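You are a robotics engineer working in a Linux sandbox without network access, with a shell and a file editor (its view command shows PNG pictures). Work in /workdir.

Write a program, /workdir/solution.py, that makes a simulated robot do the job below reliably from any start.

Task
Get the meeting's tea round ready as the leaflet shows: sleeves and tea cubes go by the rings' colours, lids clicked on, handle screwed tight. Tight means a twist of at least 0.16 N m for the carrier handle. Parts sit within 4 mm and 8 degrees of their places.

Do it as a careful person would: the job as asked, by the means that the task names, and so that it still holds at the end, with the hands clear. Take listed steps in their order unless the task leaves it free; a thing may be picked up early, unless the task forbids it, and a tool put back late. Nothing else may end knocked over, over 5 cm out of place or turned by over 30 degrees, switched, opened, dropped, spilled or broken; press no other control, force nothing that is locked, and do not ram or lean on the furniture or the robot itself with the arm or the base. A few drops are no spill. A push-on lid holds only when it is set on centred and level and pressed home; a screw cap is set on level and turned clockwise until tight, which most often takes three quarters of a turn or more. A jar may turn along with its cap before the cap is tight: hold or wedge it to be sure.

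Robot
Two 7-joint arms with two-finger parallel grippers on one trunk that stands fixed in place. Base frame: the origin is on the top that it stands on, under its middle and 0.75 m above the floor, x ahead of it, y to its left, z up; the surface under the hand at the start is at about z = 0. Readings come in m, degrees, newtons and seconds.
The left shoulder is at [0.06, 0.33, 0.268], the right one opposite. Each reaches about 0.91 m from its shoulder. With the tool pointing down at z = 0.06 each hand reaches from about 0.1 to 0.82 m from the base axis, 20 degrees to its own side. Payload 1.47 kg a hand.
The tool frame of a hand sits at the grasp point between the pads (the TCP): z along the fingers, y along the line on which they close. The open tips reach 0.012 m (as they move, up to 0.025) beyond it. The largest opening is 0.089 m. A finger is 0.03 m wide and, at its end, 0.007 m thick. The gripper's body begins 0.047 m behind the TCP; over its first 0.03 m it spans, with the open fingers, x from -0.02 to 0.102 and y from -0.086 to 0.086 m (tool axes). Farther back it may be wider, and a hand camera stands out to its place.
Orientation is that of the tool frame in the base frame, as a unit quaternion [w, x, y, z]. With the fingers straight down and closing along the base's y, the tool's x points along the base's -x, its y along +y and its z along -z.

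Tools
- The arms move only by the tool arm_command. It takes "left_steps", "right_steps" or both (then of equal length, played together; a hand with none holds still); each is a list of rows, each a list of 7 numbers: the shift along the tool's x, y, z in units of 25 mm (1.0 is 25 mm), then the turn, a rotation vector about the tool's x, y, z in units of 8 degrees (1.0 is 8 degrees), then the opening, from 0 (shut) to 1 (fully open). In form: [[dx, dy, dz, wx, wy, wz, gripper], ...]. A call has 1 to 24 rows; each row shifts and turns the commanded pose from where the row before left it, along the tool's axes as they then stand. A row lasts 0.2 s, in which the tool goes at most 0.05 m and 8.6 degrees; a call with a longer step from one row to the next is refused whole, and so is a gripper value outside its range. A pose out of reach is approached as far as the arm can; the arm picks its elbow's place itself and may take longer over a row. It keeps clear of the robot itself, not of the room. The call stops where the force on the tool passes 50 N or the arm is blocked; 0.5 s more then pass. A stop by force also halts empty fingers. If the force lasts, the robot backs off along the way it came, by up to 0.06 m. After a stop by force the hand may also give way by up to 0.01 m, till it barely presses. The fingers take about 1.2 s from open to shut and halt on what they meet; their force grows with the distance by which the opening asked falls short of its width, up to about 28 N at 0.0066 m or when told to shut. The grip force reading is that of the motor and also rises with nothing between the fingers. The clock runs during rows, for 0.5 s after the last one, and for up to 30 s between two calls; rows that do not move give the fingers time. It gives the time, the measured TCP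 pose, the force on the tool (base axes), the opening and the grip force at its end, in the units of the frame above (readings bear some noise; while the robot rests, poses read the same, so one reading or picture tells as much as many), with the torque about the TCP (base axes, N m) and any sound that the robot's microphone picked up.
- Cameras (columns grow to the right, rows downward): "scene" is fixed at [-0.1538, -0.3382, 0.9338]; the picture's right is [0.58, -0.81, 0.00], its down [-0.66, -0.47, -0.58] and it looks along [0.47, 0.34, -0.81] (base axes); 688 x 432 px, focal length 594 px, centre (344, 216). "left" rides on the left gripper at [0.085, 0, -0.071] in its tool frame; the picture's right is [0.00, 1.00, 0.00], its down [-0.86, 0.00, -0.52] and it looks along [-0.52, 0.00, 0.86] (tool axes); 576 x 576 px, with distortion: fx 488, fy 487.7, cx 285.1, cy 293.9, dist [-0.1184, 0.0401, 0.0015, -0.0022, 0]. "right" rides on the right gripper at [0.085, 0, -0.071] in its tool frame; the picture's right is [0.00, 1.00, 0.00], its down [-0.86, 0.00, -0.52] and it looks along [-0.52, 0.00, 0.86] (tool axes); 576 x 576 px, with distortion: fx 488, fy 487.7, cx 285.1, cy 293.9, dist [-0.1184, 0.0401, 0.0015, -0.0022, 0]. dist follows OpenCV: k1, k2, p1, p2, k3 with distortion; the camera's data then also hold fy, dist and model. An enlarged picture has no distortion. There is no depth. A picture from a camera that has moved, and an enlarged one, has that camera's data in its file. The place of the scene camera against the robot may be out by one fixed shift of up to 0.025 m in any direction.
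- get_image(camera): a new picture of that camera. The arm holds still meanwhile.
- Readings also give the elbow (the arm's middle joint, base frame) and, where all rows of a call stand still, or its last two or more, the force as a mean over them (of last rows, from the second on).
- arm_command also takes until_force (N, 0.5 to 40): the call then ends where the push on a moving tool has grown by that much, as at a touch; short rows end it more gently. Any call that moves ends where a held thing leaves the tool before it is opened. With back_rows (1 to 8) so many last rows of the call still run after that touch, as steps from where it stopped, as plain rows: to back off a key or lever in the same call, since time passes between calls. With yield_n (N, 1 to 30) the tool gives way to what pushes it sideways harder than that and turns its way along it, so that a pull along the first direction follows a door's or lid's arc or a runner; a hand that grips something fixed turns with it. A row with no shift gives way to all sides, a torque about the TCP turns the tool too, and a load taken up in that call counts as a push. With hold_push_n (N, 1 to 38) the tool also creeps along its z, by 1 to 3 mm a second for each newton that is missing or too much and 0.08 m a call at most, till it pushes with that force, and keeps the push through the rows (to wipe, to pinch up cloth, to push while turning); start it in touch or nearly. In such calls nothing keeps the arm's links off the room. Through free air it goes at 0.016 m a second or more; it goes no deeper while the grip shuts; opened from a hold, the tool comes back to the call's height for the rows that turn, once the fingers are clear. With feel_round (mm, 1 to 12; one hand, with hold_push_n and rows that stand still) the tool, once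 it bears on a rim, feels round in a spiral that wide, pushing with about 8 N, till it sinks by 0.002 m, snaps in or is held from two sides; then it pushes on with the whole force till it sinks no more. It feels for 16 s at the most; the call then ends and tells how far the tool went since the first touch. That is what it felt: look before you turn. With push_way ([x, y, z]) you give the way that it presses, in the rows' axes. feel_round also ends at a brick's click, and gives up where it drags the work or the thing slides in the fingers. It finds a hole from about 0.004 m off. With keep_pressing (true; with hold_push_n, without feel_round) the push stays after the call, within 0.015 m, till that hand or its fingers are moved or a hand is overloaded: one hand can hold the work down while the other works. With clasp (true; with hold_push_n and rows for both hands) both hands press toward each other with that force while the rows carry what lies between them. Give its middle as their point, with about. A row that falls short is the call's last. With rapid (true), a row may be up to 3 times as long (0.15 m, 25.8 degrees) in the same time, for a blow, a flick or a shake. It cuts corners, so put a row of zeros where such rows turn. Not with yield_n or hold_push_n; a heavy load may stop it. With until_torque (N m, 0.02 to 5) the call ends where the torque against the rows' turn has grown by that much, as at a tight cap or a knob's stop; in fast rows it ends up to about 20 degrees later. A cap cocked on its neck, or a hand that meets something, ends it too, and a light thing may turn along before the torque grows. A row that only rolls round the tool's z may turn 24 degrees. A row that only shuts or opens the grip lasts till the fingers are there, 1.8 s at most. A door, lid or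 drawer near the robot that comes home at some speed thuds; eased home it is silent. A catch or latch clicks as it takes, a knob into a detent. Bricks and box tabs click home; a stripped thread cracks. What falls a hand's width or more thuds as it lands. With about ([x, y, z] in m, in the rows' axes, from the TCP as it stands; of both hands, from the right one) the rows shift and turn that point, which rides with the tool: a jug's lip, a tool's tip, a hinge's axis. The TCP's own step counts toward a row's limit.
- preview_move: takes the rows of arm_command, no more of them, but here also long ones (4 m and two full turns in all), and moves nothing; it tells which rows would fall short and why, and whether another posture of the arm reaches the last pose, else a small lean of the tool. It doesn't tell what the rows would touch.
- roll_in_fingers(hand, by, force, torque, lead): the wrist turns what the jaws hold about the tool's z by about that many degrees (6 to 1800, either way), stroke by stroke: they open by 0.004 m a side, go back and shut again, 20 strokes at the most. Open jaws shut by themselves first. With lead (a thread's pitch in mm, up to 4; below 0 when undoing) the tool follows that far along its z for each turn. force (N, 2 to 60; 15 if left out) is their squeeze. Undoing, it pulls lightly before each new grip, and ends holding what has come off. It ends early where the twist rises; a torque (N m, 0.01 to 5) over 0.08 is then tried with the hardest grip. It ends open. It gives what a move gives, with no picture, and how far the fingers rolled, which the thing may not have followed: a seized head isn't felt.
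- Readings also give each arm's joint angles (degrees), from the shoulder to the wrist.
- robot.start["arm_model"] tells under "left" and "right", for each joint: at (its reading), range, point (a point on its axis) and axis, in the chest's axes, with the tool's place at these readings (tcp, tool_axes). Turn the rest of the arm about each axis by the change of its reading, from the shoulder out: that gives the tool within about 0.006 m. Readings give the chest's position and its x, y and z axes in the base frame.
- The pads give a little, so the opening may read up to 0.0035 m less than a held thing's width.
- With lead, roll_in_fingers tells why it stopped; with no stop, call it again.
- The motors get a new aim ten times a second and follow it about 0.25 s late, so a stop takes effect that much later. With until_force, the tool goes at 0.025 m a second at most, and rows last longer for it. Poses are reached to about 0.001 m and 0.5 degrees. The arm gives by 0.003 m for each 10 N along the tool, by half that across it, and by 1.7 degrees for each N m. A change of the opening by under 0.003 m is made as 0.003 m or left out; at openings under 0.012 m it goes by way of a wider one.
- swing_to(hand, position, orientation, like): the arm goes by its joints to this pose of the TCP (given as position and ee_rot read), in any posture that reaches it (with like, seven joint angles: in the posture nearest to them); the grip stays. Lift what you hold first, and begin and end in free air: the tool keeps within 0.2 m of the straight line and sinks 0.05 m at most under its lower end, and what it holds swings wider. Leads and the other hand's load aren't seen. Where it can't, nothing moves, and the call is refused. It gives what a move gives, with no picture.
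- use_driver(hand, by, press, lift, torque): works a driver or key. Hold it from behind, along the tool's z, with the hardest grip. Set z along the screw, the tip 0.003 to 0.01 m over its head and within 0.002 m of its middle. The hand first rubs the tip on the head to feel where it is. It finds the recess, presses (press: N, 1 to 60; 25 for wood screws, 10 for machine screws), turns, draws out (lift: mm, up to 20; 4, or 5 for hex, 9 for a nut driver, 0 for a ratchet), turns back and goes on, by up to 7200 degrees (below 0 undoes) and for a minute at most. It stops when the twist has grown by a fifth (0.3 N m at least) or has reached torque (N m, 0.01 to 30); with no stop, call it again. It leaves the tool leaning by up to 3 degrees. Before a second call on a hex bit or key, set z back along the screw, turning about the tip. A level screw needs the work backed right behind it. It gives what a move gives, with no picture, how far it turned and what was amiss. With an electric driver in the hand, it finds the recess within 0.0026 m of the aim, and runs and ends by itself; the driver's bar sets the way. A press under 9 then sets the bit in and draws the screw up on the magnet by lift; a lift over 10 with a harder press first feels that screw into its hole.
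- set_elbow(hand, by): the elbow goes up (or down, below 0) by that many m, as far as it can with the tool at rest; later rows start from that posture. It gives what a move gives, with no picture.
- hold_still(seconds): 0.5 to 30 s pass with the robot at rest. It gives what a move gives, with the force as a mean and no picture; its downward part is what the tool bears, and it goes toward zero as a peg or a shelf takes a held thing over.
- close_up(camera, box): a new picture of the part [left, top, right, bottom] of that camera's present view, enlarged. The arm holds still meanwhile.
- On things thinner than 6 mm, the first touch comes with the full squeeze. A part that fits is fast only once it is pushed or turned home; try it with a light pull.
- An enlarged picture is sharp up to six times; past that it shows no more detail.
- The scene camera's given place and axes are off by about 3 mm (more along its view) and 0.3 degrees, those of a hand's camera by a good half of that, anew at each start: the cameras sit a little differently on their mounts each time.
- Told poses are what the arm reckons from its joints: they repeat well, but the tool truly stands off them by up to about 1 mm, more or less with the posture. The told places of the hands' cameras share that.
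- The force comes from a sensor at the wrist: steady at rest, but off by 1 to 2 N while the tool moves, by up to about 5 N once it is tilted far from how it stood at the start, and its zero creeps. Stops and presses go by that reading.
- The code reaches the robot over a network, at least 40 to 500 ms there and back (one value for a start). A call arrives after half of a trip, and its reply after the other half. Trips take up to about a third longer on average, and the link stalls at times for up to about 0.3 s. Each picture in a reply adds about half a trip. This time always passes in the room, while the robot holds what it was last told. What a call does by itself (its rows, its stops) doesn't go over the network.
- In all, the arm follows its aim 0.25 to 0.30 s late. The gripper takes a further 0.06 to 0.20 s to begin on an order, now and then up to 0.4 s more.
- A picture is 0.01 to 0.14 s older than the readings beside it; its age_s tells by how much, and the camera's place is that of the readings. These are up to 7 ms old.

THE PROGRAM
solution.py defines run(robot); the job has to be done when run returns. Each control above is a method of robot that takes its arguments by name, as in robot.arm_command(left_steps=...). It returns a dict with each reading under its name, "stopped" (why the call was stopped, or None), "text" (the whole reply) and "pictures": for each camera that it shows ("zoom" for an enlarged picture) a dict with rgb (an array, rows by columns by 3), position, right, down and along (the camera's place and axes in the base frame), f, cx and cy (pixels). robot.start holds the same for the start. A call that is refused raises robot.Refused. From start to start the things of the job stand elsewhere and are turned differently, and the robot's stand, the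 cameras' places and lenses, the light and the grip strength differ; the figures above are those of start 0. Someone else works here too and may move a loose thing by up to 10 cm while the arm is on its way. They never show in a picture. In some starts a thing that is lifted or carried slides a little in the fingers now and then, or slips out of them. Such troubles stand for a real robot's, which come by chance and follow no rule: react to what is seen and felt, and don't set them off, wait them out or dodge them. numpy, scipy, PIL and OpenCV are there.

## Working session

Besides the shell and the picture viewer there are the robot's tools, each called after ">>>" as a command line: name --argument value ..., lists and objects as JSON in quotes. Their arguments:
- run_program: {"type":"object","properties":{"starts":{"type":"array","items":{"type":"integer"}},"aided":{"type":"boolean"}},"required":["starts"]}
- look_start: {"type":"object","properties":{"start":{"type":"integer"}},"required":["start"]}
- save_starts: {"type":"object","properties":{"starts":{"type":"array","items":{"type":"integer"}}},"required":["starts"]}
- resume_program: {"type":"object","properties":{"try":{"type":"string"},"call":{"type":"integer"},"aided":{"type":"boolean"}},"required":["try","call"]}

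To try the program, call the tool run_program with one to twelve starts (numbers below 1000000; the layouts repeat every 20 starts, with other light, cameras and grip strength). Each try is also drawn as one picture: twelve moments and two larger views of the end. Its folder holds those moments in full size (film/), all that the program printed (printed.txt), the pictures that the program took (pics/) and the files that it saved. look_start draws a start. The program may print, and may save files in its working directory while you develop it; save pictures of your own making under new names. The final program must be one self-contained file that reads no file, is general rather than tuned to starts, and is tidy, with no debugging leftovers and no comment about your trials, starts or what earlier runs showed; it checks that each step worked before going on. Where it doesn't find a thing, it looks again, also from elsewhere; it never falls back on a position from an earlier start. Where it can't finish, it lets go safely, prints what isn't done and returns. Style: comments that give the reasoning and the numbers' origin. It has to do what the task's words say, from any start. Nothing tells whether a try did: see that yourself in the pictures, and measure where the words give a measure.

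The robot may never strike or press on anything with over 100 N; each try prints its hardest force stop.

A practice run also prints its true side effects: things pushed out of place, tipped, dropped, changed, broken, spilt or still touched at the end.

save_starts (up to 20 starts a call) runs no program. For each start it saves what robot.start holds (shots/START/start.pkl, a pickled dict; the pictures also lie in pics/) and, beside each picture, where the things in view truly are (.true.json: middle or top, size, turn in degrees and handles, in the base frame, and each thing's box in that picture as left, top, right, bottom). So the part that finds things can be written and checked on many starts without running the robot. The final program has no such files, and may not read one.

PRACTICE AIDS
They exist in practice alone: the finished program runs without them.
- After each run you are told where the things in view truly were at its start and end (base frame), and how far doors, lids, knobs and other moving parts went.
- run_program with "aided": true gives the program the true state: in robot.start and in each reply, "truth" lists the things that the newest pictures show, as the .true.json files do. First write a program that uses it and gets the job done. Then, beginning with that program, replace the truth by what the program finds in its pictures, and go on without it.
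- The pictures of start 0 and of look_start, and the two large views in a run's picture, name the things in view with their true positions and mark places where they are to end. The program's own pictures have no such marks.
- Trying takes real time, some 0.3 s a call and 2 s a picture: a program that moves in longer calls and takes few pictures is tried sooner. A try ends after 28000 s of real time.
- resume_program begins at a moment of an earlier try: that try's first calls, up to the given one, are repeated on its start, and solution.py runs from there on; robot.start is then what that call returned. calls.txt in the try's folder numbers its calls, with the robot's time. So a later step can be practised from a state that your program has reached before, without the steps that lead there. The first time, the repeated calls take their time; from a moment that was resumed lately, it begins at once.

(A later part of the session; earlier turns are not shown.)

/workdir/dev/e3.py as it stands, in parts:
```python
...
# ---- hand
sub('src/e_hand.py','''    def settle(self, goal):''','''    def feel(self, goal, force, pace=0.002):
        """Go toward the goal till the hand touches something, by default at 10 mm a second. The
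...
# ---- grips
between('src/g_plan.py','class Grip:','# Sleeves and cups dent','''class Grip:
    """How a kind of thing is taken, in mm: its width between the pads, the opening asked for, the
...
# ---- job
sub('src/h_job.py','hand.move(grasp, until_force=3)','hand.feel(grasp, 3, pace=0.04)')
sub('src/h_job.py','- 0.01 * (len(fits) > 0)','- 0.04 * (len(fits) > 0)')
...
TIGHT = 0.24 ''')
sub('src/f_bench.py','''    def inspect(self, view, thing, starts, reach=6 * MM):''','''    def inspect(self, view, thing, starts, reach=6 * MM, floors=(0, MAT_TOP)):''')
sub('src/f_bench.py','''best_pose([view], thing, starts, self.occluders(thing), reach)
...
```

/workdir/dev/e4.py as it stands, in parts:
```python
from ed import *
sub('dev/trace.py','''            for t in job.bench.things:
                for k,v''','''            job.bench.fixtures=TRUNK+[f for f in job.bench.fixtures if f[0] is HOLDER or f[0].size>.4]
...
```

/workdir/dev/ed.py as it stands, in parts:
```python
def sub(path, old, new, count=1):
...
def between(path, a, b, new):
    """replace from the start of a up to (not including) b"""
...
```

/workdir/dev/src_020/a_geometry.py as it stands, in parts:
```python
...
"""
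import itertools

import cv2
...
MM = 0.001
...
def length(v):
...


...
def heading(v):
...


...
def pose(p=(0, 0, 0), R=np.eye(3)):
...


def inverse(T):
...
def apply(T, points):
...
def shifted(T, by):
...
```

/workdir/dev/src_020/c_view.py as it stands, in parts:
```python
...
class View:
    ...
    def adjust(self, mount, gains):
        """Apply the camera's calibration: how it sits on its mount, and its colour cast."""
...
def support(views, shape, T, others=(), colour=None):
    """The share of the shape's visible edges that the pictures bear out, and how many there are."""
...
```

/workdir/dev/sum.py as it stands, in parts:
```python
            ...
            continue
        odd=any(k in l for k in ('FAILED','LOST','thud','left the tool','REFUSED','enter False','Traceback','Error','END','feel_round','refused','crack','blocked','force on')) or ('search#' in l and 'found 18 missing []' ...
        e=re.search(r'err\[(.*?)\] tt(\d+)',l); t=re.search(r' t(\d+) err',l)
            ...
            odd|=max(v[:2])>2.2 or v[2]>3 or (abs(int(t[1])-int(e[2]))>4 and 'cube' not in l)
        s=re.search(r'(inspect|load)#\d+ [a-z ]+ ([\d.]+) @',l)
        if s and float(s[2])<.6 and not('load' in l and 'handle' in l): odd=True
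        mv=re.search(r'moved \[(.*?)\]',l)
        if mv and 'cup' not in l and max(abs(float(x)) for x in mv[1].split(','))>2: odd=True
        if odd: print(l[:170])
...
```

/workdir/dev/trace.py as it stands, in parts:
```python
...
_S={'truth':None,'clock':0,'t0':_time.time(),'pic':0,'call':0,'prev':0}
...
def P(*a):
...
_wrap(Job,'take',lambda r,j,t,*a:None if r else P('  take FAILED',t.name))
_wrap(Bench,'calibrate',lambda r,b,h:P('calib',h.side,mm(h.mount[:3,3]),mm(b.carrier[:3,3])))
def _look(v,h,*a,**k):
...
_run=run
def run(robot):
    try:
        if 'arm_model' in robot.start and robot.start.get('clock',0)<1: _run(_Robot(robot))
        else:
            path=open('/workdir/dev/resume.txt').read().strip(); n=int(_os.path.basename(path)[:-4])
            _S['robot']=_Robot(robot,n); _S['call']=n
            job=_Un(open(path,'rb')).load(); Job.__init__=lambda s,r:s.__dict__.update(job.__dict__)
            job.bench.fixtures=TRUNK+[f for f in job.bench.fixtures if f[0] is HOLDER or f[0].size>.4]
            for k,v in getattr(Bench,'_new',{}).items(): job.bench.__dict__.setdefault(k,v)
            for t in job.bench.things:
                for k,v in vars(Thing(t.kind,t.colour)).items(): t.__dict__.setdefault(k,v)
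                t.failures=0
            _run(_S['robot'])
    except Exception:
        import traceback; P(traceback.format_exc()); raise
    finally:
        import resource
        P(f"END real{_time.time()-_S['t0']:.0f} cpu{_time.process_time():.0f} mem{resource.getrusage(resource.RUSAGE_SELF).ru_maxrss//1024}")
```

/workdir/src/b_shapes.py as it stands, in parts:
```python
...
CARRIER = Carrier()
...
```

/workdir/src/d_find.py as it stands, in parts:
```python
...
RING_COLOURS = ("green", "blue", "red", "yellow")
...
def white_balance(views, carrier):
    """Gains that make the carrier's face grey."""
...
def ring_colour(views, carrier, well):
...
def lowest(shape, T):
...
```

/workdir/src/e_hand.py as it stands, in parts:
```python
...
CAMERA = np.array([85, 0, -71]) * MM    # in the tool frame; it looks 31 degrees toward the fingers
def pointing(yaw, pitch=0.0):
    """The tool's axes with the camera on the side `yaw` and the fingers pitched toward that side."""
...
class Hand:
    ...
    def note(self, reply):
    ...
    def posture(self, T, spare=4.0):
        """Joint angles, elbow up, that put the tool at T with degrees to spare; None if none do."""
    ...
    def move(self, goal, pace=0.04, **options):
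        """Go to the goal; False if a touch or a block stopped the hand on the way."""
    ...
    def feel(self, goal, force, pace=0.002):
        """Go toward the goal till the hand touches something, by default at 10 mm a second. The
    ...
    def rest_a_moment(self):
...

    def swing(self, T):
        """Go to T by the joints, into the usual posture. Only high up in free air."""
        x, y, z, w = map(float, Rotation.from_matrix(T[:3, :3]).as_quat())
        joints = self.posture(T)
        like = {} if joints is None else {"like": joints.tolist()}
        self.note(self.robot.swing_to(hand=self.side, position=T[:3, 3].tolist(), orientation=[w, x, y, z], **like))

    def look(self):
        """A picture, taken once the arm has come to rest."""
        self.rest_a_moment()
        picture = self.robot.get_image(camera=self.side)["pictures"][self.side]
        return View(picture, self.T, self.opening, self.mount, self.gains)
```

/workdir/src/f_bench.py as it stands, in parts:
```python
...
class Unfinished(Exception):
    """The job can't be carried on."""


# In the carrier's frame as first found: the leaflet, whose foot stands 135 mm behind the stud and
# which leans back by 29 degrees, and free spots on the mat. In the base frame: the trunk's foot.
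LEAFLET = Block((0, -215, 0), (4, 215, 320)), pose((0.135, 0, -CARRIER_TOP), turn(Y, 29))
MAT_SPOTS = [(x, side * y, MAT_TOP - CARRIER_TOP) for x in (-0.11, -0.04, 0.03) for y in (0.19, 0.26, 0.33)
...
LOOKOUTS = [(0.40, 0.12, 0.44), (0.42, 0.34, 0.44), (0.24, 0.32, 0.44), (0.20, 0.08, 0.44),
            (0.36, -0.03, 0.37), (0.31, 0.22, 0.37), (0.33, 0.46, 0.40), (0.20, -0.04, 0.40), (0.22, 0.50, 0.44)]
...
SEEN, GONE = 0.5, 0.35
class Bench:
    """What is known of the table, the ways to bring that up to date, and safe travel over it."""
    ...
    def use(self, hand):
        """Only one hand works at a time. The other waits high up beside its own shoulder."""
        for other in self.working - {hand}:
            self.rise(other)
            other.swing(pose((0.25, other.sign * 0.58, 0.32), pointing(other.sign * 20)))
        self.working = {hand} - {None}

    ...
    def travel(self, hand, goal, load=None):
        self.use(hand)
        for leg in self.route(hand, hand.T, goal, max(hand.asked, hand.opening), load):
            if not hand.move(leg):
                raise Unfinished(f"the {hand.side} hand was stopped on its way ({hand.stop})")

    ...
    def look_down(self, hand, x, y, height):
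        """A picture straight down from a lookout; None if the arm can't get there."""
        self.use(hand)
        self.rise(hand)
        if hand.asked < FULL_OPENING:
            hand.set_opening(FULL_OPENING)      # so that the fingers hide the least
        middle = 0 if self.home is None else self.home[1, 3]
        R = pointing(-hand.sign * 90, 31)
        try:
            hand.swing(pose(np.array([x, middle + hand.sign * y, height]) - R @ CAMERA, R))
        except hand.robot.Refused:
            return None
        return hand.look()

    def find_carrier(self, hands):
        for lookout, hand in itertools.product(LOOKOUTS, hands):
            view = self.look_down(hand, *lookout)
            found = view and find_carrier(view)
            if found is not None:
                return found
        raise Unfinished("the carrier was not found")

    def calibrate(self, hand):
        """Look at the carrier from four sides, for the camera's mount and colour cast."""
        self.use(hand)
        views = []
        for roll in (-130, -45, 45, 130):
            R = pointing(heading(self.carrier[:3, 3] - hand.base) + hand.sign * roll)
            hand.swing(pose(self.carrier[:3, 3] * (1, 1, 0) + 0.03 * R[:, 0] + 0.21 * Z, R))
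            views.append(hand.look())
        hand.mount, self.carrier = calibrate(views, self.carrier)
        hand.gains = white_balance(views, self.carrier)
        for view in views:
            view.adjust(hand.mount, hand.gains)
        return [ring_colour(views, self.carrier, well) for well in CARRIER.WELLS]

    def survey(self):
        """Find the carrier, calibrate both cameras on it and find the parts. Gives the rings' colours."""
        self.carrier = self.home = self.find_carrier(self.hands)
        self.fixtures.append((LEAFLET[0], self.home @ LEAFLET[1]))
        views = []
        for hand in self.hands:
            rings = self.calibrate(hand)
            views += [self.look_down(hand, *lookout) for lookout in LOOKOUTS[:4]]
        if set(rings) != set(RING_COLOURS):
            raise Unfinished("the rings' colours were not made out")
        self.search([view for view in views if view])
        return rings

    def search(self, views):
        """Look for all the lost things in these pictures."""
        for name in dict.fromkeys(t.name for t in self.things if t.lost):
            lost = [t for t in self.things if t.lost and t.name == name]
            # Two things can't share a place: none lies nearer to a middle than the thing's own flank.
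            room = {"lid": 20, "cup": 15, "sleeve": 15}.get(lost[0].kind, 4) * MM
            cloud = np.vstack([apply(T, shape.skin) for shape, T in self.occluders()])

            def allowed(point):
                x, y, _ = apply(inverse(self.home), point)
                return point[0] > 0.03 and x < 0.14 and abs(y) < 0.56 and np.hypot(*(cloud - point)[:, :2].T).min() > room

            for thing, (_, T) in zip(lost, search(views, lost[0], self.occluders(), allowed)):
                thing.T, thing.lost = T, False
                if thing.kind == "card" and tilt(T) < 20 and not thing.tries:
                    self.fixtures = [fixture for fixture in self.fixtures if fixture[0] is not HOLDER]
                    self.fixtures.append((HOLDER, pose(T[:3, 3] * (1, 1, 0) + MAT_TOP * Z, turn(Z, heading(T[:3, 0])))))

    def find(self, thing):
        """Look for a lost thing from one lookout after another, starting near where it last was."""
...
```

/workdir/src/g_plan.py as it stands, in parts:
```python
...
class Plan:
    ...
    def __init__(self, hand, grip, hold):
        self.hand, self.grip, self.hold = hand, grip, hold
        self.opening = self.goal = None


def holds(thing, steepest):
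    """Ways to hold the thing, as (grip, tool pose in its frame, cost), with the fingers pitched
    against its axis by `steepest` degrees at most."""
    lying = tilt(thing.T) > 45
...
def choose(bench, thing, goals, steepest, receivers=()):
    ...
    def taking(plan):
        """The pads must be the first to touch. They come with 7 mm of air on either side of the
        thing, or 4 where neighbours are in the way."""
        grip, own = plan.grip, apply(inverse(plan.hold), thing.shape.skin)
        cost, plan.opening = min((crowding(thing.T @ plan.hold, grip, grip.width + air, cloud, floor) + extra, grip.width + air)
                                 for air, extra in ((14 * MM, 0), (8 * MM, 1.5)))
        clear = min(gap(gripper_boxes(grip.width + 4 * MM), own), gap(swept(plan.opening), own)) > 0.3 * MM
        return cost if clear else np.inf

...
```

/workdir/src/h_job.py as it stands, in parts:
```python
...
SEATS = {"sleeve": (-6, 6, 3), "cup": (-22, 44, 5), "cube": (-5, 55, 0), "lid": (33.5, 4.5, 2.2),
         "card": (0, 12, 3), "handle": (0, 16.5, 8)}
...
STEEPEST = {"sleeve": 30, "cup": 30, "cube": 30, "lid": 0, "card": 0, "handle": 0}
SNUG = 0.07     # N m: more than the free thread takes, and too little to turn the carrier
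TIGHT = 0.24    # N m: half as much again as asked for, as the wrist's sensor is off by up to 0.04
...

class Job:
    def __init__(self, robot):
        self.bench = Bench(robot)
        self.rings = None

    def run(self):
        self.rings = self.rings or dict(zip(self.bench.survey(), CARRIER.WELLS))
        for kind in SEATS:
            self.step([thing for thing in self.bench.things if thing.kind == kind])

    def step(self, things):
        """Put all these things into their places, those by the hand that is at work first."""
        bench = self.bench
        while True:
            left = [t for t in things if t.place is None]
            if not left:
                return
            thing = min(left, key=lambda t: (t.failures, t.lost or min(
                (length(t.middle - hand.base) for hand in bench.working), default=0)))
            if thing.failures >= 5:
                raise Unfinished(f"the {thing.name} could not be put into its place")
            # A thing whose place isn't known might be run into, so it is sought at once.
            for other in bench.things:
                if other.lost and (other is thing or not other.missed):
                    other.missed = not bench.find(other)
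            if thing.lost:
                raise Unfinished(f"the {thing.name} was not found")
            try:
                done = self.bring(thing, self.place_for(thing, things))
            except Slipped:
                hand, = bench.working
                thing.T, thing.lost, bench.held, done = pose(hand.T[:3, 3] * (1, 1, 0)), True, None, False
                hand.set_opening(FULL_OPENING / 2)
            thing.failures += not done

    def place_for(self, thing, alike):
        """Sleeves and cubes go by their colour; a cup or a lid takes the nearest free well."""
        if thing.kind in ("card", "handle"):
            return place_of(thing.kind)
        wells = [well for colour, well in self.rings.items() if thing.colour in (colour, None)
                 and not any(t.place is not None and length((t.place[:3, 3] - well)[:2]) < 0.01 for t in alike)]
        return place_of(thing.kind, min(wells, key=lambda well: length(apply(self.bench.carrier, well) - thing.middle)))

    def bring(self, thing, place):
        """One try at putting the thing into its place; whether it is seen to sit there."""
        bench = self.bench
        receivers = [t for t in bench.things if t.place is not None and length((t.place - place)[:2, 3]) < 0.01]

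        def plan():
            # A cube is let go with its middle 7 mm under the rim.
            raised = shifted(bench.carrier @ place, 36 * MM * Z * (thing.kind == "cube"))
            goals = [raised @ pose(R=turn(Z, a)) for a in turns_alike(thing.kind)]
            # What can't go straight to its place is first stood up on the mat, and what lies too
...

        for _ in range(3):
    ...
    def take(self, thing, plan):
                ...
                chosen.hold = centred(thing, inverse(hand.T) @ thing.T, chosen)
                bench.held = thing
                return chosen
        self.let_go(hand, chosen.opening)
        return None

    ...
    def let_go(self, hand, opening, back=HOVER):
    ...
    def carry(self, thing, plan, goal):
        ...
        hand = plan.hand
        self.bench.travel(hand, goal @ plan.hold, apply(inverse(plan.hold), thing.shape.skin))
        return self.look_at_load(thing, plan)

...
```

```bash
cd /workdir
cat > dev/e5.py <<'E'
from ed import *
sub('src/a_geometry.py','import itertools\n','import contextlib\nimport itertools\n')
sub('src/f_bench.py','''    """The job can't be carried on."""
''','''    """The job can't be carried on."""


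class Blocked(Exception):
    """A hand was stopped where its way should have been free."""
''')
sub('src/f_bench.py','raise Unfinished(f"the {hand.side} hand was stopped on its way','raise Blocked(f"the {hand.side} hand was stopped on its way')
sub('src/f_bench.py','''            other.swing(pose((0.25, other.sign * 0.58, 0.32), pointing(other.sign * 20)))
''','''            aside = pose((0.25, other.sign * 0.58, 0.32), pointing(other.sign * 20))
            if not other.swing(aside):
                other.move(aside)
''')
between('src/f_bench.py','''        try:
            hand.swing(pose(np.array([x, middle''','    def find_carrier(','''        there = hand.swing(pose(np.array([x, middle + hand.sign * y, height]) - R @ CAMERA, R))
        return hand.look() if there else None

''')
between('src/e_hand.py','    def swing(self, T):','    def look(self):','''    def swing(self, T):
        """Go to T by the joints, into the usual posture; False if the arm can't. Only high up in free air."""
        x, y, z, w = map(float, Rotation.from_matrix(T[:3, :3]).as_quat())
        joints = self.posture(T)
        like = {} if joints is None else {"like": joints.tolist()}
        try:
            self.note(self.robot.swing_to(hand=self.side, position=T[:3, 3].tolist(), orientation=[w, x, y, z], **like))
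        except self.robot.Refused:
            return False
        return True

''')
between('src/f_bench.py','    def calibrate(self, hand):','    def search(self, views):','''    def calibrate(self, hand):
        """Look at the carrier from four sides, for the camera's mount and colour cast. Gives the
        rings' colours, or None if the pictures don't agree on them or on where the carrier is."""
        self.use(hand)
        views = []
        for roll in (-130, -45, 45, 130):
            R = pointing(heading(self.carrier[:3, 3] - hand.base) + hand.sign * roll)
            if hand.swing(pose(self.carrier[:3, 3] * (1, 1, 0) + 0.03 * R[:, 0] + 0.21 * Z, R)):
                views.append(hand.look())
        if len(views) < 3:
            return None
        mount, carrier = calibrate(views, self.carrier)
        gains = white_balance(views, carrier)
        for view in views:
            view.adjust(mount, gains)
        rings = [ring_colour(views, carrier, well) for well in CARRIER.WELLS]
        if set(rings) != set(RING_COLOURS) or min(support([view], CARRIER, carrier)[0] for view in views) < SEEN:
            return None
        hand.mount, hand.gains, self.carrier = mount, gains, carrier
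        return rings

    def survey(self):
        """Find the carrier, calibrate both cameras on it and find the parts. Gives the rings' colours."""
        self.carrier = self.home = self.find_carrier(self.hands)
        self.fixtures.append((LEAFLET[0], self.home @ LEAFLET[1]))
        views = []
        for hand in self.hands:
            rings = self.calibrate(hand)
            if rings is None:
                self.carrier = self.find_carrier([hand])
                rings = self.calibrate(hand)
            if rings is None:
                raise Unfinished("the carrier's rings were not made out")
            views += [self.look_down(hand, *lookout) for lookout in LOOKOUTS[:4]]
        self.search([view for view in views if view])
        return rings

''')
between('src/h_job.py','class Job:','    def place_for(','''class Job:
    def __init__(self, robot):
        self.robot, self.bench = robot, Bench(robot)
        self.rings = None       # the well of each colour
        self.plan = None        # by which the thing in hand was taken

    def run(self):
        self.rings = self.rings or dict(zip(self.bench.survey(), CARRIER.WELLS))
        for kind in SEATS:
            self.step([thing for thing in self.bench.things if thing.kind == kind])

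    def step(self, things):
        """Put all these things into their places, those by the hand that is at work first."""
        bench = self.bench
        while True:
            left = [t for t in things if t.place is None and t.failures < TRIES]
            if not left:
                break
            thing = min(left, key=lambda t: (t.failures, t.lost or min(
                (length(t.middle - hand.base) for hand in bench.working), default=0)))
            # A thing whose place isn't known might be run into, so it is sought at once.
            for other in bench.things:
                if other.lost and (other is thing or not other.missed):
                    other.missed = not bench.find(other)
            if thing.lost:
                thing.failures += TRIES / 2
            elif not self.attempt(thing, self.place_for(thing, things)):
                thing.failures += 1
        for thing in things:
            if thing.place is None:
                raise Unfinished(f"the {thing.name} {'was not found' if thing.lost else 'would not go into its place'}")

    def attempt(self, thing, place):
        """One try at putting the thing into its place, which ends with the hand empty."""
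        try:
            try:
                return self.bring(thing, place)
            except (Blocked, self.robot.Refused):
                self.put_back()
        except Slipped:
            thing.T, thing.lost, self.bench.held = pose(self.plan.hand.T[:3, 3] * (1, 1, 0)), True, None
        return False

    def put_back(self):
        """Set what is held down where it was taken from, or, if the way there is barred, where it is."""
        for hand in self.bench.hands:
            hand.rest_a_moment()
        thing, plan = self.bench.held, self.plan
        if thing is not None:
            with contextlib.suppress(Blocked):
                self.bench.travel(plan.hand, shifted(thing.tries[-1], 15 * MM * Z), plan.load(thing))
            thing.T = plan.hand.T @ inverse(plan.hold)
            plan.hand.feel(shifted(plan.hand.T, -lowest(thing.shape, thing.T) * Z), 2.5)
            thing.T = plan.hand.T @ inverse(plan.hold)
            self.let_go(plan.hand, plan.opening)

''')
sub('src/h_job.py','''                bench.held = thing
''','''                bench.held, self.plan = thing, chosen
''')
sub('src/h_job.py','apply(inverse(plan.hold), thing.shape.skin))\n        return self.look_at_load','plan.load(thing))\n        return self.look_at_load')
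sub('src/g_plan.py','''        self.opening = self.goal = None
''','''        self.opening = self.goal = None

    def load(self, thing):
        """Points on the held thing, in the tool frame."""
        return apply(inverse(self.hold), thing.shape.skin)
''')
sub('src/g_plan.py','grip, own = plan.grip, apply(inverse(plan.hold), thing.shape.skin)','grip, own = plan.grip, plan.load(thing)')
sub('src/h_job.py','''SNUG = 0.07 ''','''TRIES = 6       # at each thing; a search of the whole table counts for half of them
SNUG = 0.07 ''')
between('src/h_job.py','def run(robot):',None,'''def run(robot):
    job = Job(robot)
    try:
        job.run()
    except (Unfinished, robot.Refused) as reason:
        print(f"Stopped: {reason}.")
        with contextlib.suppress(Slipped, robot.Refused):
            job.put_back()
    with contextlib.suppress(robot.Refused):
        job.bench.use(None)
    left = [thing.name for thing in job.bench.things if thing.place is None]
    print(f"Not in place: {', '.join(left)}." if left else "The tea round is ready.")
''')
sub('dev/trace.py',"P('calib',h.side,","P('calib',h.side,r is not None,_S['sups'][-4:],")
sub('dev/trace.py',"            job.bench.fixtures=","            job.robot=_S['robot']; job.__dict__.setdefault('plan',None); job.bench.fixtures=")
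sub('dev/sum.py',r"""s=re.search(r'(inspect|load)#\d+ [a-z ]+ ([\d.]+) @',l)""",r"""s=re.search(r'(inspect|load)#\d+ [a-z ]+ (?:[\d.]+ )?([\d.]+) @',l)""")
sub('dev/sum.py',"if mv and 'cup' not in l and max","if mv and max")
sub('dev/sum.py',"'feel_round','refused',","'feel_round',")
E
cd dev; python3 e5.py; cd ..; dev/build.sh dev/trace.py; python3 dev/names.py | head -3
```

```text
1884 solution.py
unused local edges across
unused local edges rings
unused local sample self
```

>>> run_program --starts '[45,48,51,52,53,54,57,58]' --aided true

```text
start 45: the program ran to its end; ended at 1022 s after 559 calls; force stops 0; side effects: none; picture: runs/022_start45/film.png
truly, at the start (base frame, m): green cup sleeve middle [0.357, 0.21, 0.022], turned -90.0 degrees; small tea cup middle [0.452, 0.305, 0.038], turned -90.0 degrees; green tea cube middle [0.236, -0.273, 0.02], turned -139.0 degrees; red cup sleeve middle [0.434, -0.121, 0.022], turned 97.0 degrees; small tea cup middle [0.452, -0.205, 0.038], turned -90.0 degrees; red tea cube middle [0.203, 0.244, 0.02], turned -38.0 degrees; yellow cup sleeve middle [0.357, -0.11, 0.022], turned -90.0 degrees; small tea cup middle [0.342, 0.303, 0.038], turned 79.0 degrees; yellow tea cube middle [0.231, 0.295, 0.02], turned -94.0 degrees; blue cup sleeve middle [0.452, 0.21, 0.022], turned -90.0 degrees; small tea cup middle [0.357, -0.205, 0.038], turned -90.0 degrees; blue tea cube middle [0.275, -0.073, 0.02], turned -87.0 degrees; room card middle [0.222, 0.1, 0.031], turned -90.0 degrees; cup lid middle [0.509, 0.406, 0.015], turned 95.0 degrees; cup lid middle [0.452, -0.3, 0.017], turned -90.0 degrees; cup lid middle [0.357, 0.4, 0.017], turned -90.0 degrees
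truly, at the end (base frame, m): green cup sleeve middle [0.432, 0.098, 0.044], turned -60.0 degrees; red cup sleeve middle [0.431, 0.002, 0.044], turned 99.0 degrees; small tea cup middle [0.432, 0.002, 0.044], turned -75.0 degrees; red tea cube middle [0.43, 0.002, 0.031], turned -89.0 degrees; yellow cup sleeve middle [0.335, 0.097, 0.044], turned -75.0 degrees; blue cup sleeve middle [0.336, 0.002, 0.044], turned -120.0 degrees; small tea cup middle [0.335, 0.003, 0.044], turned -89.0 degrees; room card middle [0.283, 0.05, 0.059], turned -90.0 degrees; cup lid middle [0.431, 0.098, 0.078], turned -91.0 degrees; cup lid middle [0.432, 0.002, 0.078], turned -91.0 degrees; cup lid middle [0.336, 0.097, 0.078], turned -90.0 degrees; cup lid middle [0.335, 0.003, 0.078], turned -89.0 degrees; carrier handle middle [0.383, 0.05, 0.1], turned -168.0 degrees; wireless charging pad middle [0.36, -0.575, 0.005], turned -90.0 degrees; mobile phone middle [0.35, -0.715, 0.004], turned -6.0 degrees; charging pad cord middle [0.5, -0.657, 0.002]
The tea round is ready.

start 48: the program ran to its end; ended at 1140 s after 588 calls; force stops 0; side effects: none; picture: runs/022_start48/film.png
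truly, at the start (base frame, m): green cup sleeve middle [0.357, 0.21, 0.022], turned -90.0 degrees; small tea cup middle [0.452, 0.305, 0.038], turned -90.0 degrees; green tea cube middle [0.233, -0.281, 0.02], turned -72.0 degrees; red cup sleeve middle [0.452, -0.11, 0.022], turned -90.0 degrees; small tea cup middle [0.483, -0.218, 0.038], turned 66.0 degrees; red tea cube middle [0.223, 0.16, 0.02], turned 166.0 degrees; yellow cup sleeve middle [0.357, -0.11, 0.022], turned -90.0 degrees; small tea cup middle [0.24, 0.384, 0.038], turned 12.0 degrees; yellow tea cube middle [0.194, 0.284, 0.02], turned 52.0 degrees; blue cup sleeve middle [0.452, 0.21, 0.022], turned -90.0 degrees; small tea cup middle [0.317, -0.206, 0.038], turned 99.0 degrees; blue tea cube middle [0.221, -0.168, 0.02], turned -133.0 degrees; room card middle [0.222, 0.1, 0.031], turned -90.0 degrees; cup lid middle [0.485, 0.434, 0.015], turned 62.0 degrees; cup lid middle [0.509, -0.307, 0.015], turned -2.0 degrees; cup lid middle [0.359, 0.299, 0.017], turned 97.0 degrees
truly, at the end (base frame, m): green cup sleeve middle [0.43, 0.099, 0.044], turned -59.0 degrees; red cup sleeve middle [0.431, 0.003, 0.044], turned -73.0 degrees; small tea cup middle [0.431, 0.003, 0.044], turned 79.0 degrees; red tea cube middle [0.43, 0.001, 0.031], turned 90.0 degrees; yellow cup sleeve middle [0.335, 0.098, 0.044], turned -73.0 degrees; small tea cup middle [0.335, 0.098, 0.044], turned -50.0 degrees; blue cup sleeve middle [0.335, 0.003, 0.044], turned -119.0 degrees; small tea cup middle [0.335, 0.003, 0.044], turned 112.0 degrees; blue tea cube middle [0.335, 0.003, 0.031], turned -90.0 degrees; room card middle [0.282, 0.05, 0.059], turned -90.0 degrees; cup lid middle [0.43, 0.098, 0.078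], turned -91.0 degrees; cup lid middle [0.431, 0.003, 0.078], turned -90.0 degrees; cup lid middle [0.335, 0.098, 0.078], turned -92.0 degrees; cup lid middle [0.335, 0.003, 0.078], turned -91.0 degrees; carrier handle middle [0.382, 0.05, 0.1], turned -69.0 degrees; wireless charging pad middle [0.36, -0.575, 0.005], turned -90.0 degrees
The tea round is ready.

start 51: the program ran to its end; ended at 822 s after 557 calls; force stops 0; side effects: none; picture: runs/022_start51/film.png
truly, at the start (base frame, m): green cup sleeve middle [0.357, 0.21, 0.022], turned -90.0 degrees; small tea cup middle [0.264, 0.21, 0.038], turned -111.0 degrees; green tea cube middle [0.165, -0.23, 0.012], turned -167.0 degrees; red cup sleeve middle [0.452, -0.11, 0.022], turned -90.0 degrees; small tea cup middle [0.354, -0.21, 0.038], turned -41.0 degrees; red tea cube middle [0.179, 0.126, 0.016], turned -90.0 degrees; yellow cup sleeve middle [0.321, -0.108, 0.022], turned 8.0 degrees; small tea cup middle [0.357, 0.305, 0.038], turned -90.0 degrees; yellow tea cube middle [0.223, 0.337, 0.02], turned 74.0 degrees; blue cup sleeve middle [0.452, 0.21, 0.022], turned -90.0 degrees; small tea cup middle [0.232, -0.299, 0.038], turned 143.0 degrees; blue tea cube middle [0.262, -0.11, 0.02], turned -90.0 degrees; room card middle [0.222, 0.1, 0.031], turned -90.0 degrees; cup lid middle [0.448, 0.366, 0.017], turned -11.0 degrees; cup lid middle [0.452, -0.3, 0.017], turned -90.0 degrees; cup lid middle [0.357, 0.4, 0.017], turned -90.0 degrees
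truly, at the end (base frame, m): green cup sleeve middle [0.431, 0.097, 0.044], turned -91.0 degrees; red cup sleeve middle [0.43, 0.002, 0.044], turned -76.0 degrees; yellow cup sleeve middle [0.334, 0.098, 0.044], turned 10.0 degrees; blue cup sleeve middle [0.335, 0.002, 0.044], turned -137.0 degrees; room card middle [0.283, 0.05, 0.059], turned -90.0 degrees; cup lid middle [0.431, 0.098, 0.078], turned -89.0 degrees; cup lid middle [0.431, 0.002, 0.078], turned -90.0 degrees; cup lid middle [0.335, 0.098, 0.078], turned -91.0 degrees; cup lid middle [0.334, 0.002, 0.078], turned -90.0 degrees; carrier handle middle [0.204, -0.096, 0.02], turned -74.0 degrees; wireless charging pad middle [0.36, -0.575, 0.005], turned -90.0 degrees; mobile phone middle [0.35, -0.715, 0.004], turned -6.0 degrees; charging pad cord middle [0.5, -0.657, 0.002]; tea towel middle [0.446, 0.765, 0.003], its own corners [[0.32, 0.865, 0.001], [0.319, 0.859, 0.003], [0.327, 0.86, 0.004], [0.33, 0.863, 0.007]], 26% lying open
Stopped: the handle would not go into its place.
Not in place: handle.

start 52: the program ran to its end; ended at 925 s after 570 calls; force stops 0; side effects: none; picture: runs/022_start52/film.png
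truly, at the start (base frame, m): green cup sleeve middle [0.357, 0.21, 0.022], turned -90.0 degrees; small tea cup middle [0.487, 0.315, 0.038], turned 60.0 degrees; green tea cube middle [0.267, -0.24, 0.02], turned 39.0 degrees; red cup sleeve middle [0.452, -0.11, 0.022], turned -90.0 degrees; small tea cup middle [0.452, -0.205, 0.038], turned -90.0 degrees; red tea cube middle [0.256, 0.175, 0.02], turned -18.0 degrees; yellow cup sleeve middle [0.357, -0.11, 0.022], turned -90.0 degrees; small tea cup middle [0.305, 0.29, 0.038], turned -180.0 degrees; yellow tea cube middle [0.21, 0.265, 0.02], turned 59.0 degrees; blue cup sleeve middle [0.452, 0.21, 0.022], turned -90.0 degrees; small tea cup middle [0.361, -0.252, 0.038], turned 99.0 degrees; blue tea cube middle [0.243, -0.052, 0.02], turned 48.0 degrees; room card middle [0.222, 0.1, 0.031], turned -90.0 degrees; cup lid middle [0.482, 0.45, 0.014], turned -86.0 degrees; cup lid middle [0.489, -0.318, 0.017], turned 167.0 degrees; cup lid middle [0.317, 0.449, 0.017], turned 147.0 degrees
truly, at the end (base frame, m): green cup sleeve middle [0.431, 0.098, 0.044], turned -93.0 degrees; small tea cup middle [0.431, 0.099, 0.044], turned 29.0 degrees; red cup sleeve middle [0.427, 0.003, 0.044], turned -92.0 degrees; small tea cup middle [0.427, 0.003, 0.044], turned -61.0 degrees; yellow cup sleeve middle [0.335, 0.102, 0.044], turned -77.0 degrees; small tea cup middle [0.335, 0.103, 0.044], turned 151.0 degrees; blue cup sleeve middle [0.33, 0.008, 0.044], turned -108.0 degrees; small tea cup middle [0.33, 0.008, 0.044], turned 126.0 degrees; room card middle [0.28, 0.057, 0.059], turned -93.0 degrees; cup lid middle [0.431, 0.099, 0.078], turned -94.0 degrees; cup lid middle [0.427, 0.003, 0.078],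 turned -94.0 degrees; cup lid middle [0.335, 0.103, 0.078], turned -94.0 degrees; cup lid middle [0.33, 0.008, 0.078], turned -93.0 degrees; carrier handle middle [0.38, 0.053, 0.1], turned -102.0 degrees; wireless charging pad middle [0.36, -0.575, 0.005], turned -90.0 degrees; mobile phone middle [0.35, -0.715, 0.004], turned -6.0 degrees
The tea round is ready.

start 53: the program ran to its end; ended at 994 s after 623 calls; force stops 0; side effects: none; picture: runs/022_start53/film.png
truly, at the start (base frame, m): green cup sleeve middle [0.357, 0.26, 0.022], turned -90.0 degrees; small tea cup middle [0.258, 0.449, 0.038], turned -85.0 degrees; green tea cube middle [0.264, -0.203, 0.02], turned -148.0 degrees; red cup sleeve middle [0.452, -0.06, 0.022], turned -90.0 degrees; small tea cup middle [0.452, -0.155, 0.038], turned -90.0 degrees; red tea cube middle [0.226, 0.22, 0.02], turned 121.0 degrees; yellow cup sleeve middle [0.351, -0.149, 0.022], turned -152.0 degrees; small tea cup middle [0.458, 0.366, 0.038], turned 6.0 degrees; yellow tea cube middle [0.22, 0.298, 0.02], turned -147.0 degrees; blue cup sleeve middle [0.452, 0.26, 0.022], turned -90.0 degrees; small tea cup middle [0.259, -0.284, 0.038], turned 18.0 degrees; blue tea cube middle [0.236, -0.128, 0.02], turned -68.0 degrees; room card middle [0.222, 0.15, 0.031], turned -90.0 degrees; cup lid middle [0.497, 0.474, 0.015], turned 143.0 degrees; cup lid middle [0.486, -0.276, 0.016], turned -155.0 degrees; cup lid middle [0.357, 0.45, 0.017], turned -90.0 degrees
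truly, at the end (base frame, m): green cup sleeve middle [0.431, 0.147, 0.044], turned -61.0 degrees; small tea cup middle [0.335, 0.147, 0.044], turned -143.0 degrees; red cup sleeve middle [0.431, 0.052, 0.044], turned -75.0 degrees; small tea cup middle [0.431, 0.052, 0.044], turned -59.0 degrees; yellow cup sleeve middle [0.335, 0.148, 0.044], turned -121.0 degrees; small tea cup middle [0.432, 0.147, 0.044], turned -27.0 degrees; blue cup sleeve middle [0.336, 0.052, 0.044], turned -121.0 degrees; small tea cup middle [0.335, 0.052, 0.044], turned 63.0 degrees; cup lid middle [0.432, 0.147, 0.078], turned -91.0 degrees; cup lid middle [0.431, 0.052, 0.078], turned -89.0 degrees; cup lid middle [0.335, 0.147, 0.078], turned -90.0 degrees; cup lid middle [0.335, 0.052, 0.078], turned -90.0 degrees; carrier handle middle [0.383, 0.1, 0.1], turned 125.0 degrees; wireless charging pad middle [0.36, -0.525, 0.005], turned -90.0 degrees; mobile phone middle [0.35, -0.665, 0.004], turned -6.0 degrees; charging pad cord middle [0.501, -0.607, 0.002]
The tea round is ready.

start 54: the program ran to its end; ended at 55 s after 36 calls; force stops 0; side effects: none; picture: runs/022_start54/film.png
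truly, at the start (base frame, m): green cup sleeve middle [0.357, 0.21, 0.022], turned -90.0 degrees; small tea cup middle [0.253, 0.246, 0.038], turned 164.0 degrees; green tea cube middle [0.227, -0.223, 0.02], turned -122.0 degrees; red cup sleeve middle [0.452, -0.11, 0.022], turned -90.0 degrees; small tea cup middle [0.452, -0.205, 0.038], turned -90.0 degrees; red tea cube middle [0.181, 0.136, 0.017], turned -48.0 degrees; yellow cup sleeve middle [0.365, -0.175, 0.022], turned -45.0 degrees; small tea cup middle [0.205, 0.388, 0.038], turned 106.0 degrees; yellow tea cube middle [0.195, 0.317, 0.02], turned -78.0 degrees; blue cup sleeve middle [0.441, 0.202, 0.022], turned 147.0 degrees; small tea cup middle [0.179, -0.15, 0.035], turned -35.0 degrees; blue tea cube middle [0.273, -0.08, 0.02], turned -2.0 degrees; room card middle [0.222, 0.1, 0.031], turned -90.0 degrees; cup lid middle [0.447, 0.385, 0.017], turned 6.0 degrees; cup lid middle [0.431, -0.341, 0.017], turned -165.0 degrees; cup lid middle [0.357, 0.4, 0.017], turned -90.0 degrees
truly, at the end (base frame, m): green cup sleeve middle [0.357, 0.21, 0.022], turned -90.0 degrees; small tea cup middle [0.253, 0.246, 0.038], turned 164.0 degrees; green tea cube middle [0.227, -0.223, 0.02], turned -122.0 degrees; red cup sleeve middle [0.452, -0.11, 0.022], turned -90.0 degrees; small tea cup middle [0.452, -0.205, 0.038], turned -90.0 degrees; red tea cube middle [0.181, 0.136, 0.017], turned -48.0 degrees; yellow cup sleeve middle [0.365, -0.175, 0.022], turned -45.0 degrees; small tea cup middle [0.205, 0.388, 0.038], turned 106.0 degrees; blue cup sleeve middle [0.441, 0.202, 0.022], turned 147.0 degrees; small tea cup middle [0.179, -0.15, 0.035], turned -35.0 degrees; blue tea cube middle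 [0.273, -0.08, 0.02], turned -2.0 degrees; room card middle [0.222, 0.1, 0.031], turned -90.0 degrees; cup lid middle [0.447, 0.385, 0.017], turned 6.0 degrees; cup lid middle [0.431, -0.341, 0.017], turned -165.0 degrees; cup lid middle [0.357, 0.4, 0.017], turned -90.0 degrees; cup lid middle [0.316, -0.36, 0.015], turned -59.0 degrees
Stopped: the carrier's rings were not made out.
Not in place: cup, cup, cup, cup, green sleeve, blue sleeve, red sleeve, yellow sleeve, card, handle, green cube, blue cube, red cube, yellow cube, lid, lid, lid, lid.

start 57: the program ran to its end; ended at 961 s after 586 calls; force stops 0; side effects: none; picture: runs/022_start57/film.png
truly, at the start (base frame, m): green cup sleeve middle [0.273, 0.196, 0.022], turned 81.0 degrees; small tea cup middle [0.185, 0.355, 0.038], turned -3.0 degrees; green tea cube middle [0.118, -0.165, 0.012], turned -102.0 degrees; red cup sleeve middle [0.402, -0.11, 0.022], turned -90.0 degrees; small tea cup middle [0.168, -0.236, 0.038], turned -13.0 degrees; red tea cube middle [0.176, 0.196, 0.02], turned 114.0 degrees; yellow cup sleeve middle [0.326, -0.126, 0.022], turned 85.0 degrees; small tea cup middle [0.331, 0.301, 0.038], turned -53.0 degrees; yellow tea cube middle [0.173, 0.277, 0.02], turned -57.0 degrees; blue cup sleeve middle [0.365, 0.207, 0.022], turned -98.0 degrees; small tea cup middle [0.307, -0.205, 0.038], turned -90.0 degrees; blue tea cube middle [0.157, -0.041, 0.02], turned -168.0 degrees; room card middle [0.172, 0.1, 0.031], turned -90.0 degrees; cup lid middle [0.434, 0.321, 0.017], turned -49.0 degrees; cup lid middle [0.395, -0.345, 0.017], turned 101.0 degrees; cup lid middle [0.346, 0.442, 0.017], turned -45.0 degrees
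truly, at the end (base frame, m): green cup sleeve middle [0.381, 0.097, 0.044], turned 64.0 degrees; red cup sleeve middle [0.377, 0.002, 0.044], turned -77.0 degrees; small tea cup middle [0.281, 0.006, 0.044], turned -3.0 degrees; blue cup sleeve middle [0.281, 0.006, 0.044], turned -119.0 degrees; room card middle [0.23, 0.056, 0.059], turned -93.0 degrees; cup lid middle [0.381, 0.097, 0.078], turned -93.0 degrees; cup lid middle [0.377, 0.002, 0.078], turned -91.0 degrees; cup lid middle [0.285, 0.102, 0.078], turned -93.0 degrees; cup lid middle [0.281, 0.006, 0.078], turned -91.0 degrees; carrier handle middle [0.33, 0.052, 0.1], turned 119.0 degrees; wireless charging pad middle [0.31, -0.575, 0.005], turned -90.0 degrees; mobile phone middle [0.3, -0.715, 0.004], turned -6.0 degrees; charging pad cord middle [0.451, -0.657, 0.002]; charging pad plug middle [0.469, -0.679, 0.01], turned 163.0 degrees; tea towel middle [0.396, 0.765, 0.003], its own corners [[0.269, 0.865, 0.001], [0.269, 0.859, 0.003], [0.277, 0.86, 0.004], [0.28, 0.863, 0.007]], 26% lying open
The tea round is ready.

start 58: the program ran to its end; ended at 1056 s after 600 calls; force stops 0; side effects: none; picture: runs/022_start58/film.png
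truly, at the start (base frame, m): green cup sleeve middle [0.357, 0.31, 0.022], turned -90.0 degrees; small tea cup middle [0.452, 0.405, 0.038], turned -90.0 degrees; green tea cube middle [0.284, -0.149, 0.02], turned 51.0 degrees; red cup sleeve middle [0.452, -0.01, 0.022], turned -90.0 degrees; small tea cup middle [0.452, -0.105, 0.038], turned -90.0 degrees; red tea cube middle [0.203, 0.278, 0.02], turned -72.0 degrees; yellow cup sleeve middle [0.357, -0.01, 0.022], turned -90.0 degrees; small tea cup middle [0.204, 0.427, 0.038], turned -3.0 degrees; yellow tea cube middle [0.214, 0.337, 0.02], turned 9.0 degrees; blue cup sleeve middle [0.452, 0.31, 0.022], turned -90.0 degrees; small tea cup middle [0.197, -0.047, 0.038], turned -108.0 degrees; blue tea cube middle [0.262, -0.01, 0.02], turned -90.0 degrees; room card middle [0.222, 0.2, 0.031], turned -90.0 degrees; cup lid middle [0.452, 0.5, 0.017], turned -90.0 degrees; cup lid middle [0.473, -0.211, 0.017], turned 55.0 degrees; cup lid middle [0.359, 0.539, 0.017], turned -64.0 degrees
truly, at the end (base frame, m): green cup sleeve middle [0.431, 0.197, 0.044], turned -104.0 degrees; red cup sleeve middle [0.43, 0.102, 0.044], turned -62.0 degrees; yellow cup sleeve middle [0.335, 0.198, 0.044], turned -76.0 degrees; blue cup sleeve middle [0.334, 0.103, 0.044], turned -120.0 degrees; room card middle [0.282, 0.15, 0.059], turned -90.0 degrees; cup lid middle [0.431, 0.197, 0.078], turned -91.0 degrees; cup lid middle [0.43, 0.102, 0.078], turned -90.0 degrees; cup lid middle [0.335, 0.198, 0.078], turned -89.0 degrees; cup lid middle [0.334, 0.102, 0.078], turned -92.0 degrees; carrier handle middle [0.382, 0.15, 0.1], turned 138.0 degrees; mobile phone middle [0.35, -0.615, 0.004], turned -6.0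 degrees; wireless charging pad middle [0.36, -0.475, 0.005], turned -90.0 degrees; charging pad cord middle [0.501, -0.557, 0.002]
The tea round is ready.
```

```bash
cd /workdir; python3 dev/sum.py 022 | cut -c1-190; cat runs/022_start54/trace.txt; grep -h calib runs/022*/trace.txt
```

```text
== 022_start45 The tea round is ready.
 788    #491  hold_push_n=8 feel_round=3 | it sank and bears again, or is held from two sides the right tool went since the first touch=[-0.0014, -0.0006, -0.0104] [282.1
1022 END real1932 cpu90 mem254
   placed 18 worst 0.44
== 022_start48 The tea round is ready.
 407   inspect#227 cup 0.14 @[484,-220,38] t0 err[88.5,-36.6,-0.0] tt0 LOST
 407 search#227 cpu1 found [] missing ['cup']
 411   take FAILED cup
 419 search#234 cpu0 found ['cup@[395,-180,33] t3 err[0.2,3.2,-4.7] tt0'] missing []
 877   inspect#508 card 1.00 @[222,100,30] t7 err[0.2,0.2,-1.4] tt0 yaw-0 
1140 END real2053 cpu97 mem234
   placed 18 worst 0.37
== 022_start51 Stopped: the handle would not go into its place.
Not in place: handle.
 601   load#436 lid 0.58 0.97 @[335,1,86] t1 w 50.8 moved [1.0, 0.5, 6.3]
 714   take FAILED handle
 732   take FAILED handle
 752   take FAILED handle
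 773   take FAILED handle
 794   take FAILED handle
 815   take FAILED handle
 822 END real1246 cpu135 mem230
   placed 17 worst 0.42
== 022_start52 The tea round is ready.
 230   inspect#147 blue sleeve 0.99 @[337,3,44] t0 err[2.6,0.7,-0.1] tt0 
 280   load#184 cup 0.9 0.9 @[433,100,98] t0 err[2.3,0.9,-0.1] tt1 w 6.5 moved [0.6, -1.4, -0.3]
 375   inspect#250 green cube 1.00 @[270,-240,20] t0 err[2.5,-0.1,-0.0] tt0 yaw0 
 381   inspect#253 green cube 1.00 @[270,-240,20] t0 err[2.9,-0.4,-0.2] tt0 yaw0 
 407   inspect#273 yellow cube 1.00 @[213,266,20] t0 err[2.5,0.6,-0.0] tt0 yaw0 
 413   inspect#276 yellow cube 0.02 @[214,265,20] t0 err[-23.1,-62.6,0.0] tt0 yaw4 LOST
 413 search#276 cpu1 found ['yellow cube@[239,328,20] t0 err[1.8,0.4,-0.1] tt0 yaw1'] missing []
 417   take FAILED yellow cube
 482   inspect#328 yellow cube 0.99 @[239,330,20] t0 err[2.2,2.4,-0.0] tt0 yaw1 
 489   inspect#333 yellow cube 0.96 @[239,330,20] t0 err[2.1,2.4,-0.1] tt0 yaw1 
 495    #336  | the held thing left the tool [310.3, 167.2, 133.5] w 18.5 F [-0.2, 0.3, -0.1] M 0.0
 503 search#341 cpu0 found [] missing ['yellow cube']
 512 search#346 cpu1 found ['yellow cube@[313,212,20] t0 err[0.7,0.4,-0.0] tt0 yaw-1'] missing []
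 755   load#522 card 1.0 1.0 @[284,48,79] t3 err[0.2,0.0,-2.0] tt0 yaw0 w 4.0 moved [-2.5, -0.3, 1.4]
 921   => handle OK 0.80
 925 END real1731 cpu86 mem237
   placed 18 worst 0.8
== 022_start53 The tea round is ready.
 546    #393  | the held thing left the tool [483.0, 397.9, 122.0] w 46.1 F [0.6, -0.8, -0.3] M 0.0
 555 search#398 cpu0 found ['lid@[483,416,16] t0 err[0.2,0.9,-0.5] tt0 yaw-20'] missing []
 578   load#414 lid 0.64 0.97 @[333,51,87] t1 w 51.3 moved [-0.4, -0.5, 5.3]
 619   load#444 lid 0.95 0.95 @[430,51,89] t1 err[0.0,0.1,-0.7] tt0 yaw-1 w 51.3 moved [0.3, 0.1, 2.7]
 708   => card FAILED 0.90
 758   take FAILED handle
 776   take FAILED handle
 796   take FAILED handle
 819   load#577 handle 0.97 0.97 @[342,-230,85] t0 w 17.7 moved [-2.8, -0.1, -1.9]
 994 END real1924 cpu120 mem229
   placed 18 worst 0.33
== 022_start54 Stopped: the carrier's rings were not made out.
Not in place: cup, cup, cup, cup, green sleeve, blue sleeve, red sleeve, yellow sleeve, card, handle, green cube, blue cube, red cube, yellow cube, lid,
  55 END real45 cpu2 mem145
   placed 0 worst 0
== 022_start57 The tea round is ready.
 683   inspect#470 card 0.93 @[171,101,29] t6 err[-0.6,1.0,-2.1] tt0 yaw0 
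 692    #477  | the held thing left the tool [171.5, 97.2, 118.8] w 0.0 F [-0.1, 0.1, -0.4] M 0.01
 703 search#483 cpu0 found ['card@[171,97,32] t11 err[1.2,-3.3,1.0] tt6 yaw2'] missing []
 790    #543  | the held thing left the tool [219.8, -210.8, 231.7] w 0.0 F [0.1, -0.4, 0.0] M 0.01
 801 search#549 cpu1 found ['handle@[225,-207,71] t0'] missing []
 956   => handle OK 0.81
 961 END real1767 cpu82 mem234
   placed 18 worst 0.81
== 022_start58 The tea round is ready.
 760    #505  hold_push_n=8 feel_round=3 | it sank and bears again, or is held from two sides the right tool went since the first touch=[0.0003, 0.0007, -0.0093] [282.5, 
 793   take FAILED handle
 813   take FAILED handle
 832   take FAILED handle
1056 END real1987 cpu125 mem235
   placed 18 worst 0.41
  22 calib left False [0.34, 0.32, 0.34, 0.3] [0.0, 0.0, 0.0] [385.9, 50.3, 36.0]
  47 calib left False [0.32, 0.34, 0.36, 0.32] [0.0, 0.0, 0.0] [386.2, 50.5, 36.0]
  55 END real45 cpu2 mem145
  23 calib left True [0.92, 0.99, 0.98, 0.97] [-0.2, -1.1, -0.6] [381.9, 50.5, 36.0]
  66 calib right True [0.93, 0.97, 0.99, 1.0] [-0.5, 0.3, -0.6] [382.4, 50.2, 36.0]
  25 calib left True [0.89, 0.99, 0.98, 0.93] [-0.6, -0.5, -0.1] [381.6, 50.3, 36.0]
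  69 calib right True [0.9, 0.94, 0.99, 0.97] [0.5, -0.7, -2.2] [381.9, 50.4, 36.0]
  20 calib left True [0.93, 0.98, 0.97, 0.96] [-0.4, 0.0, -0.6] [381.6, 49.2, 36.0]
  55 calib right True [0.93, 0.97, 0.99, 1.0] [-0.6, 0.3, -2.7] [382.1, 49.1, 36.0]
  22 calib left True [0.89, 0.99, 0.99, 0.93] [0.4, -1.2, -1.5] [383.3, 49.7, 36.0]
  58 calib right True [0.93, 0.96, 1.0, 1.0] [-0.6, -0.4, -3.0] [381.8, 50.6, 36.0]
  21 calib left True [0.9, 0.99, 0.99, 0.9] [0.6, 0.9, -3.1] [381.8, 99.3, 35.9]
  56 calib right True [0.85, 0.87, 1.0, 0.97] [-0.7, -0.5, 0.6] [381.7, 99.7, 36.0]
  22 calib left False [0.34, 0.32, 0.34, 0.3] [0.0, 0.0, 0.0] [385.9, 50.3, 36.0]
  47 calib left False [0.32, 0.34, 0.36, 0.32] [0.0, 0.0, 0.0] [386.2, 50.5, 36.0]
  21 calib left True [0.99, 1.0, 0.97, 1.0] [-0.6, -0.2, 0.1] [331.5, 49.5, 36.0]
  58 calib right True [1.0, 1.0, 0.99, 0.99] [0.1, -0.7, -1.0] [332.3, 49.4, 36.0]
  26 calib left True [0.95, 0.94, 0.97, 0.97] [0.1, 0.8, 0.1] [381.4, 149.8, 36.0]
  67 calib right True [0.92, 0.96, 0.98, 0.95] [-0.3, -0.3, -2.8] [381.2, 149.5, 36.0]
```

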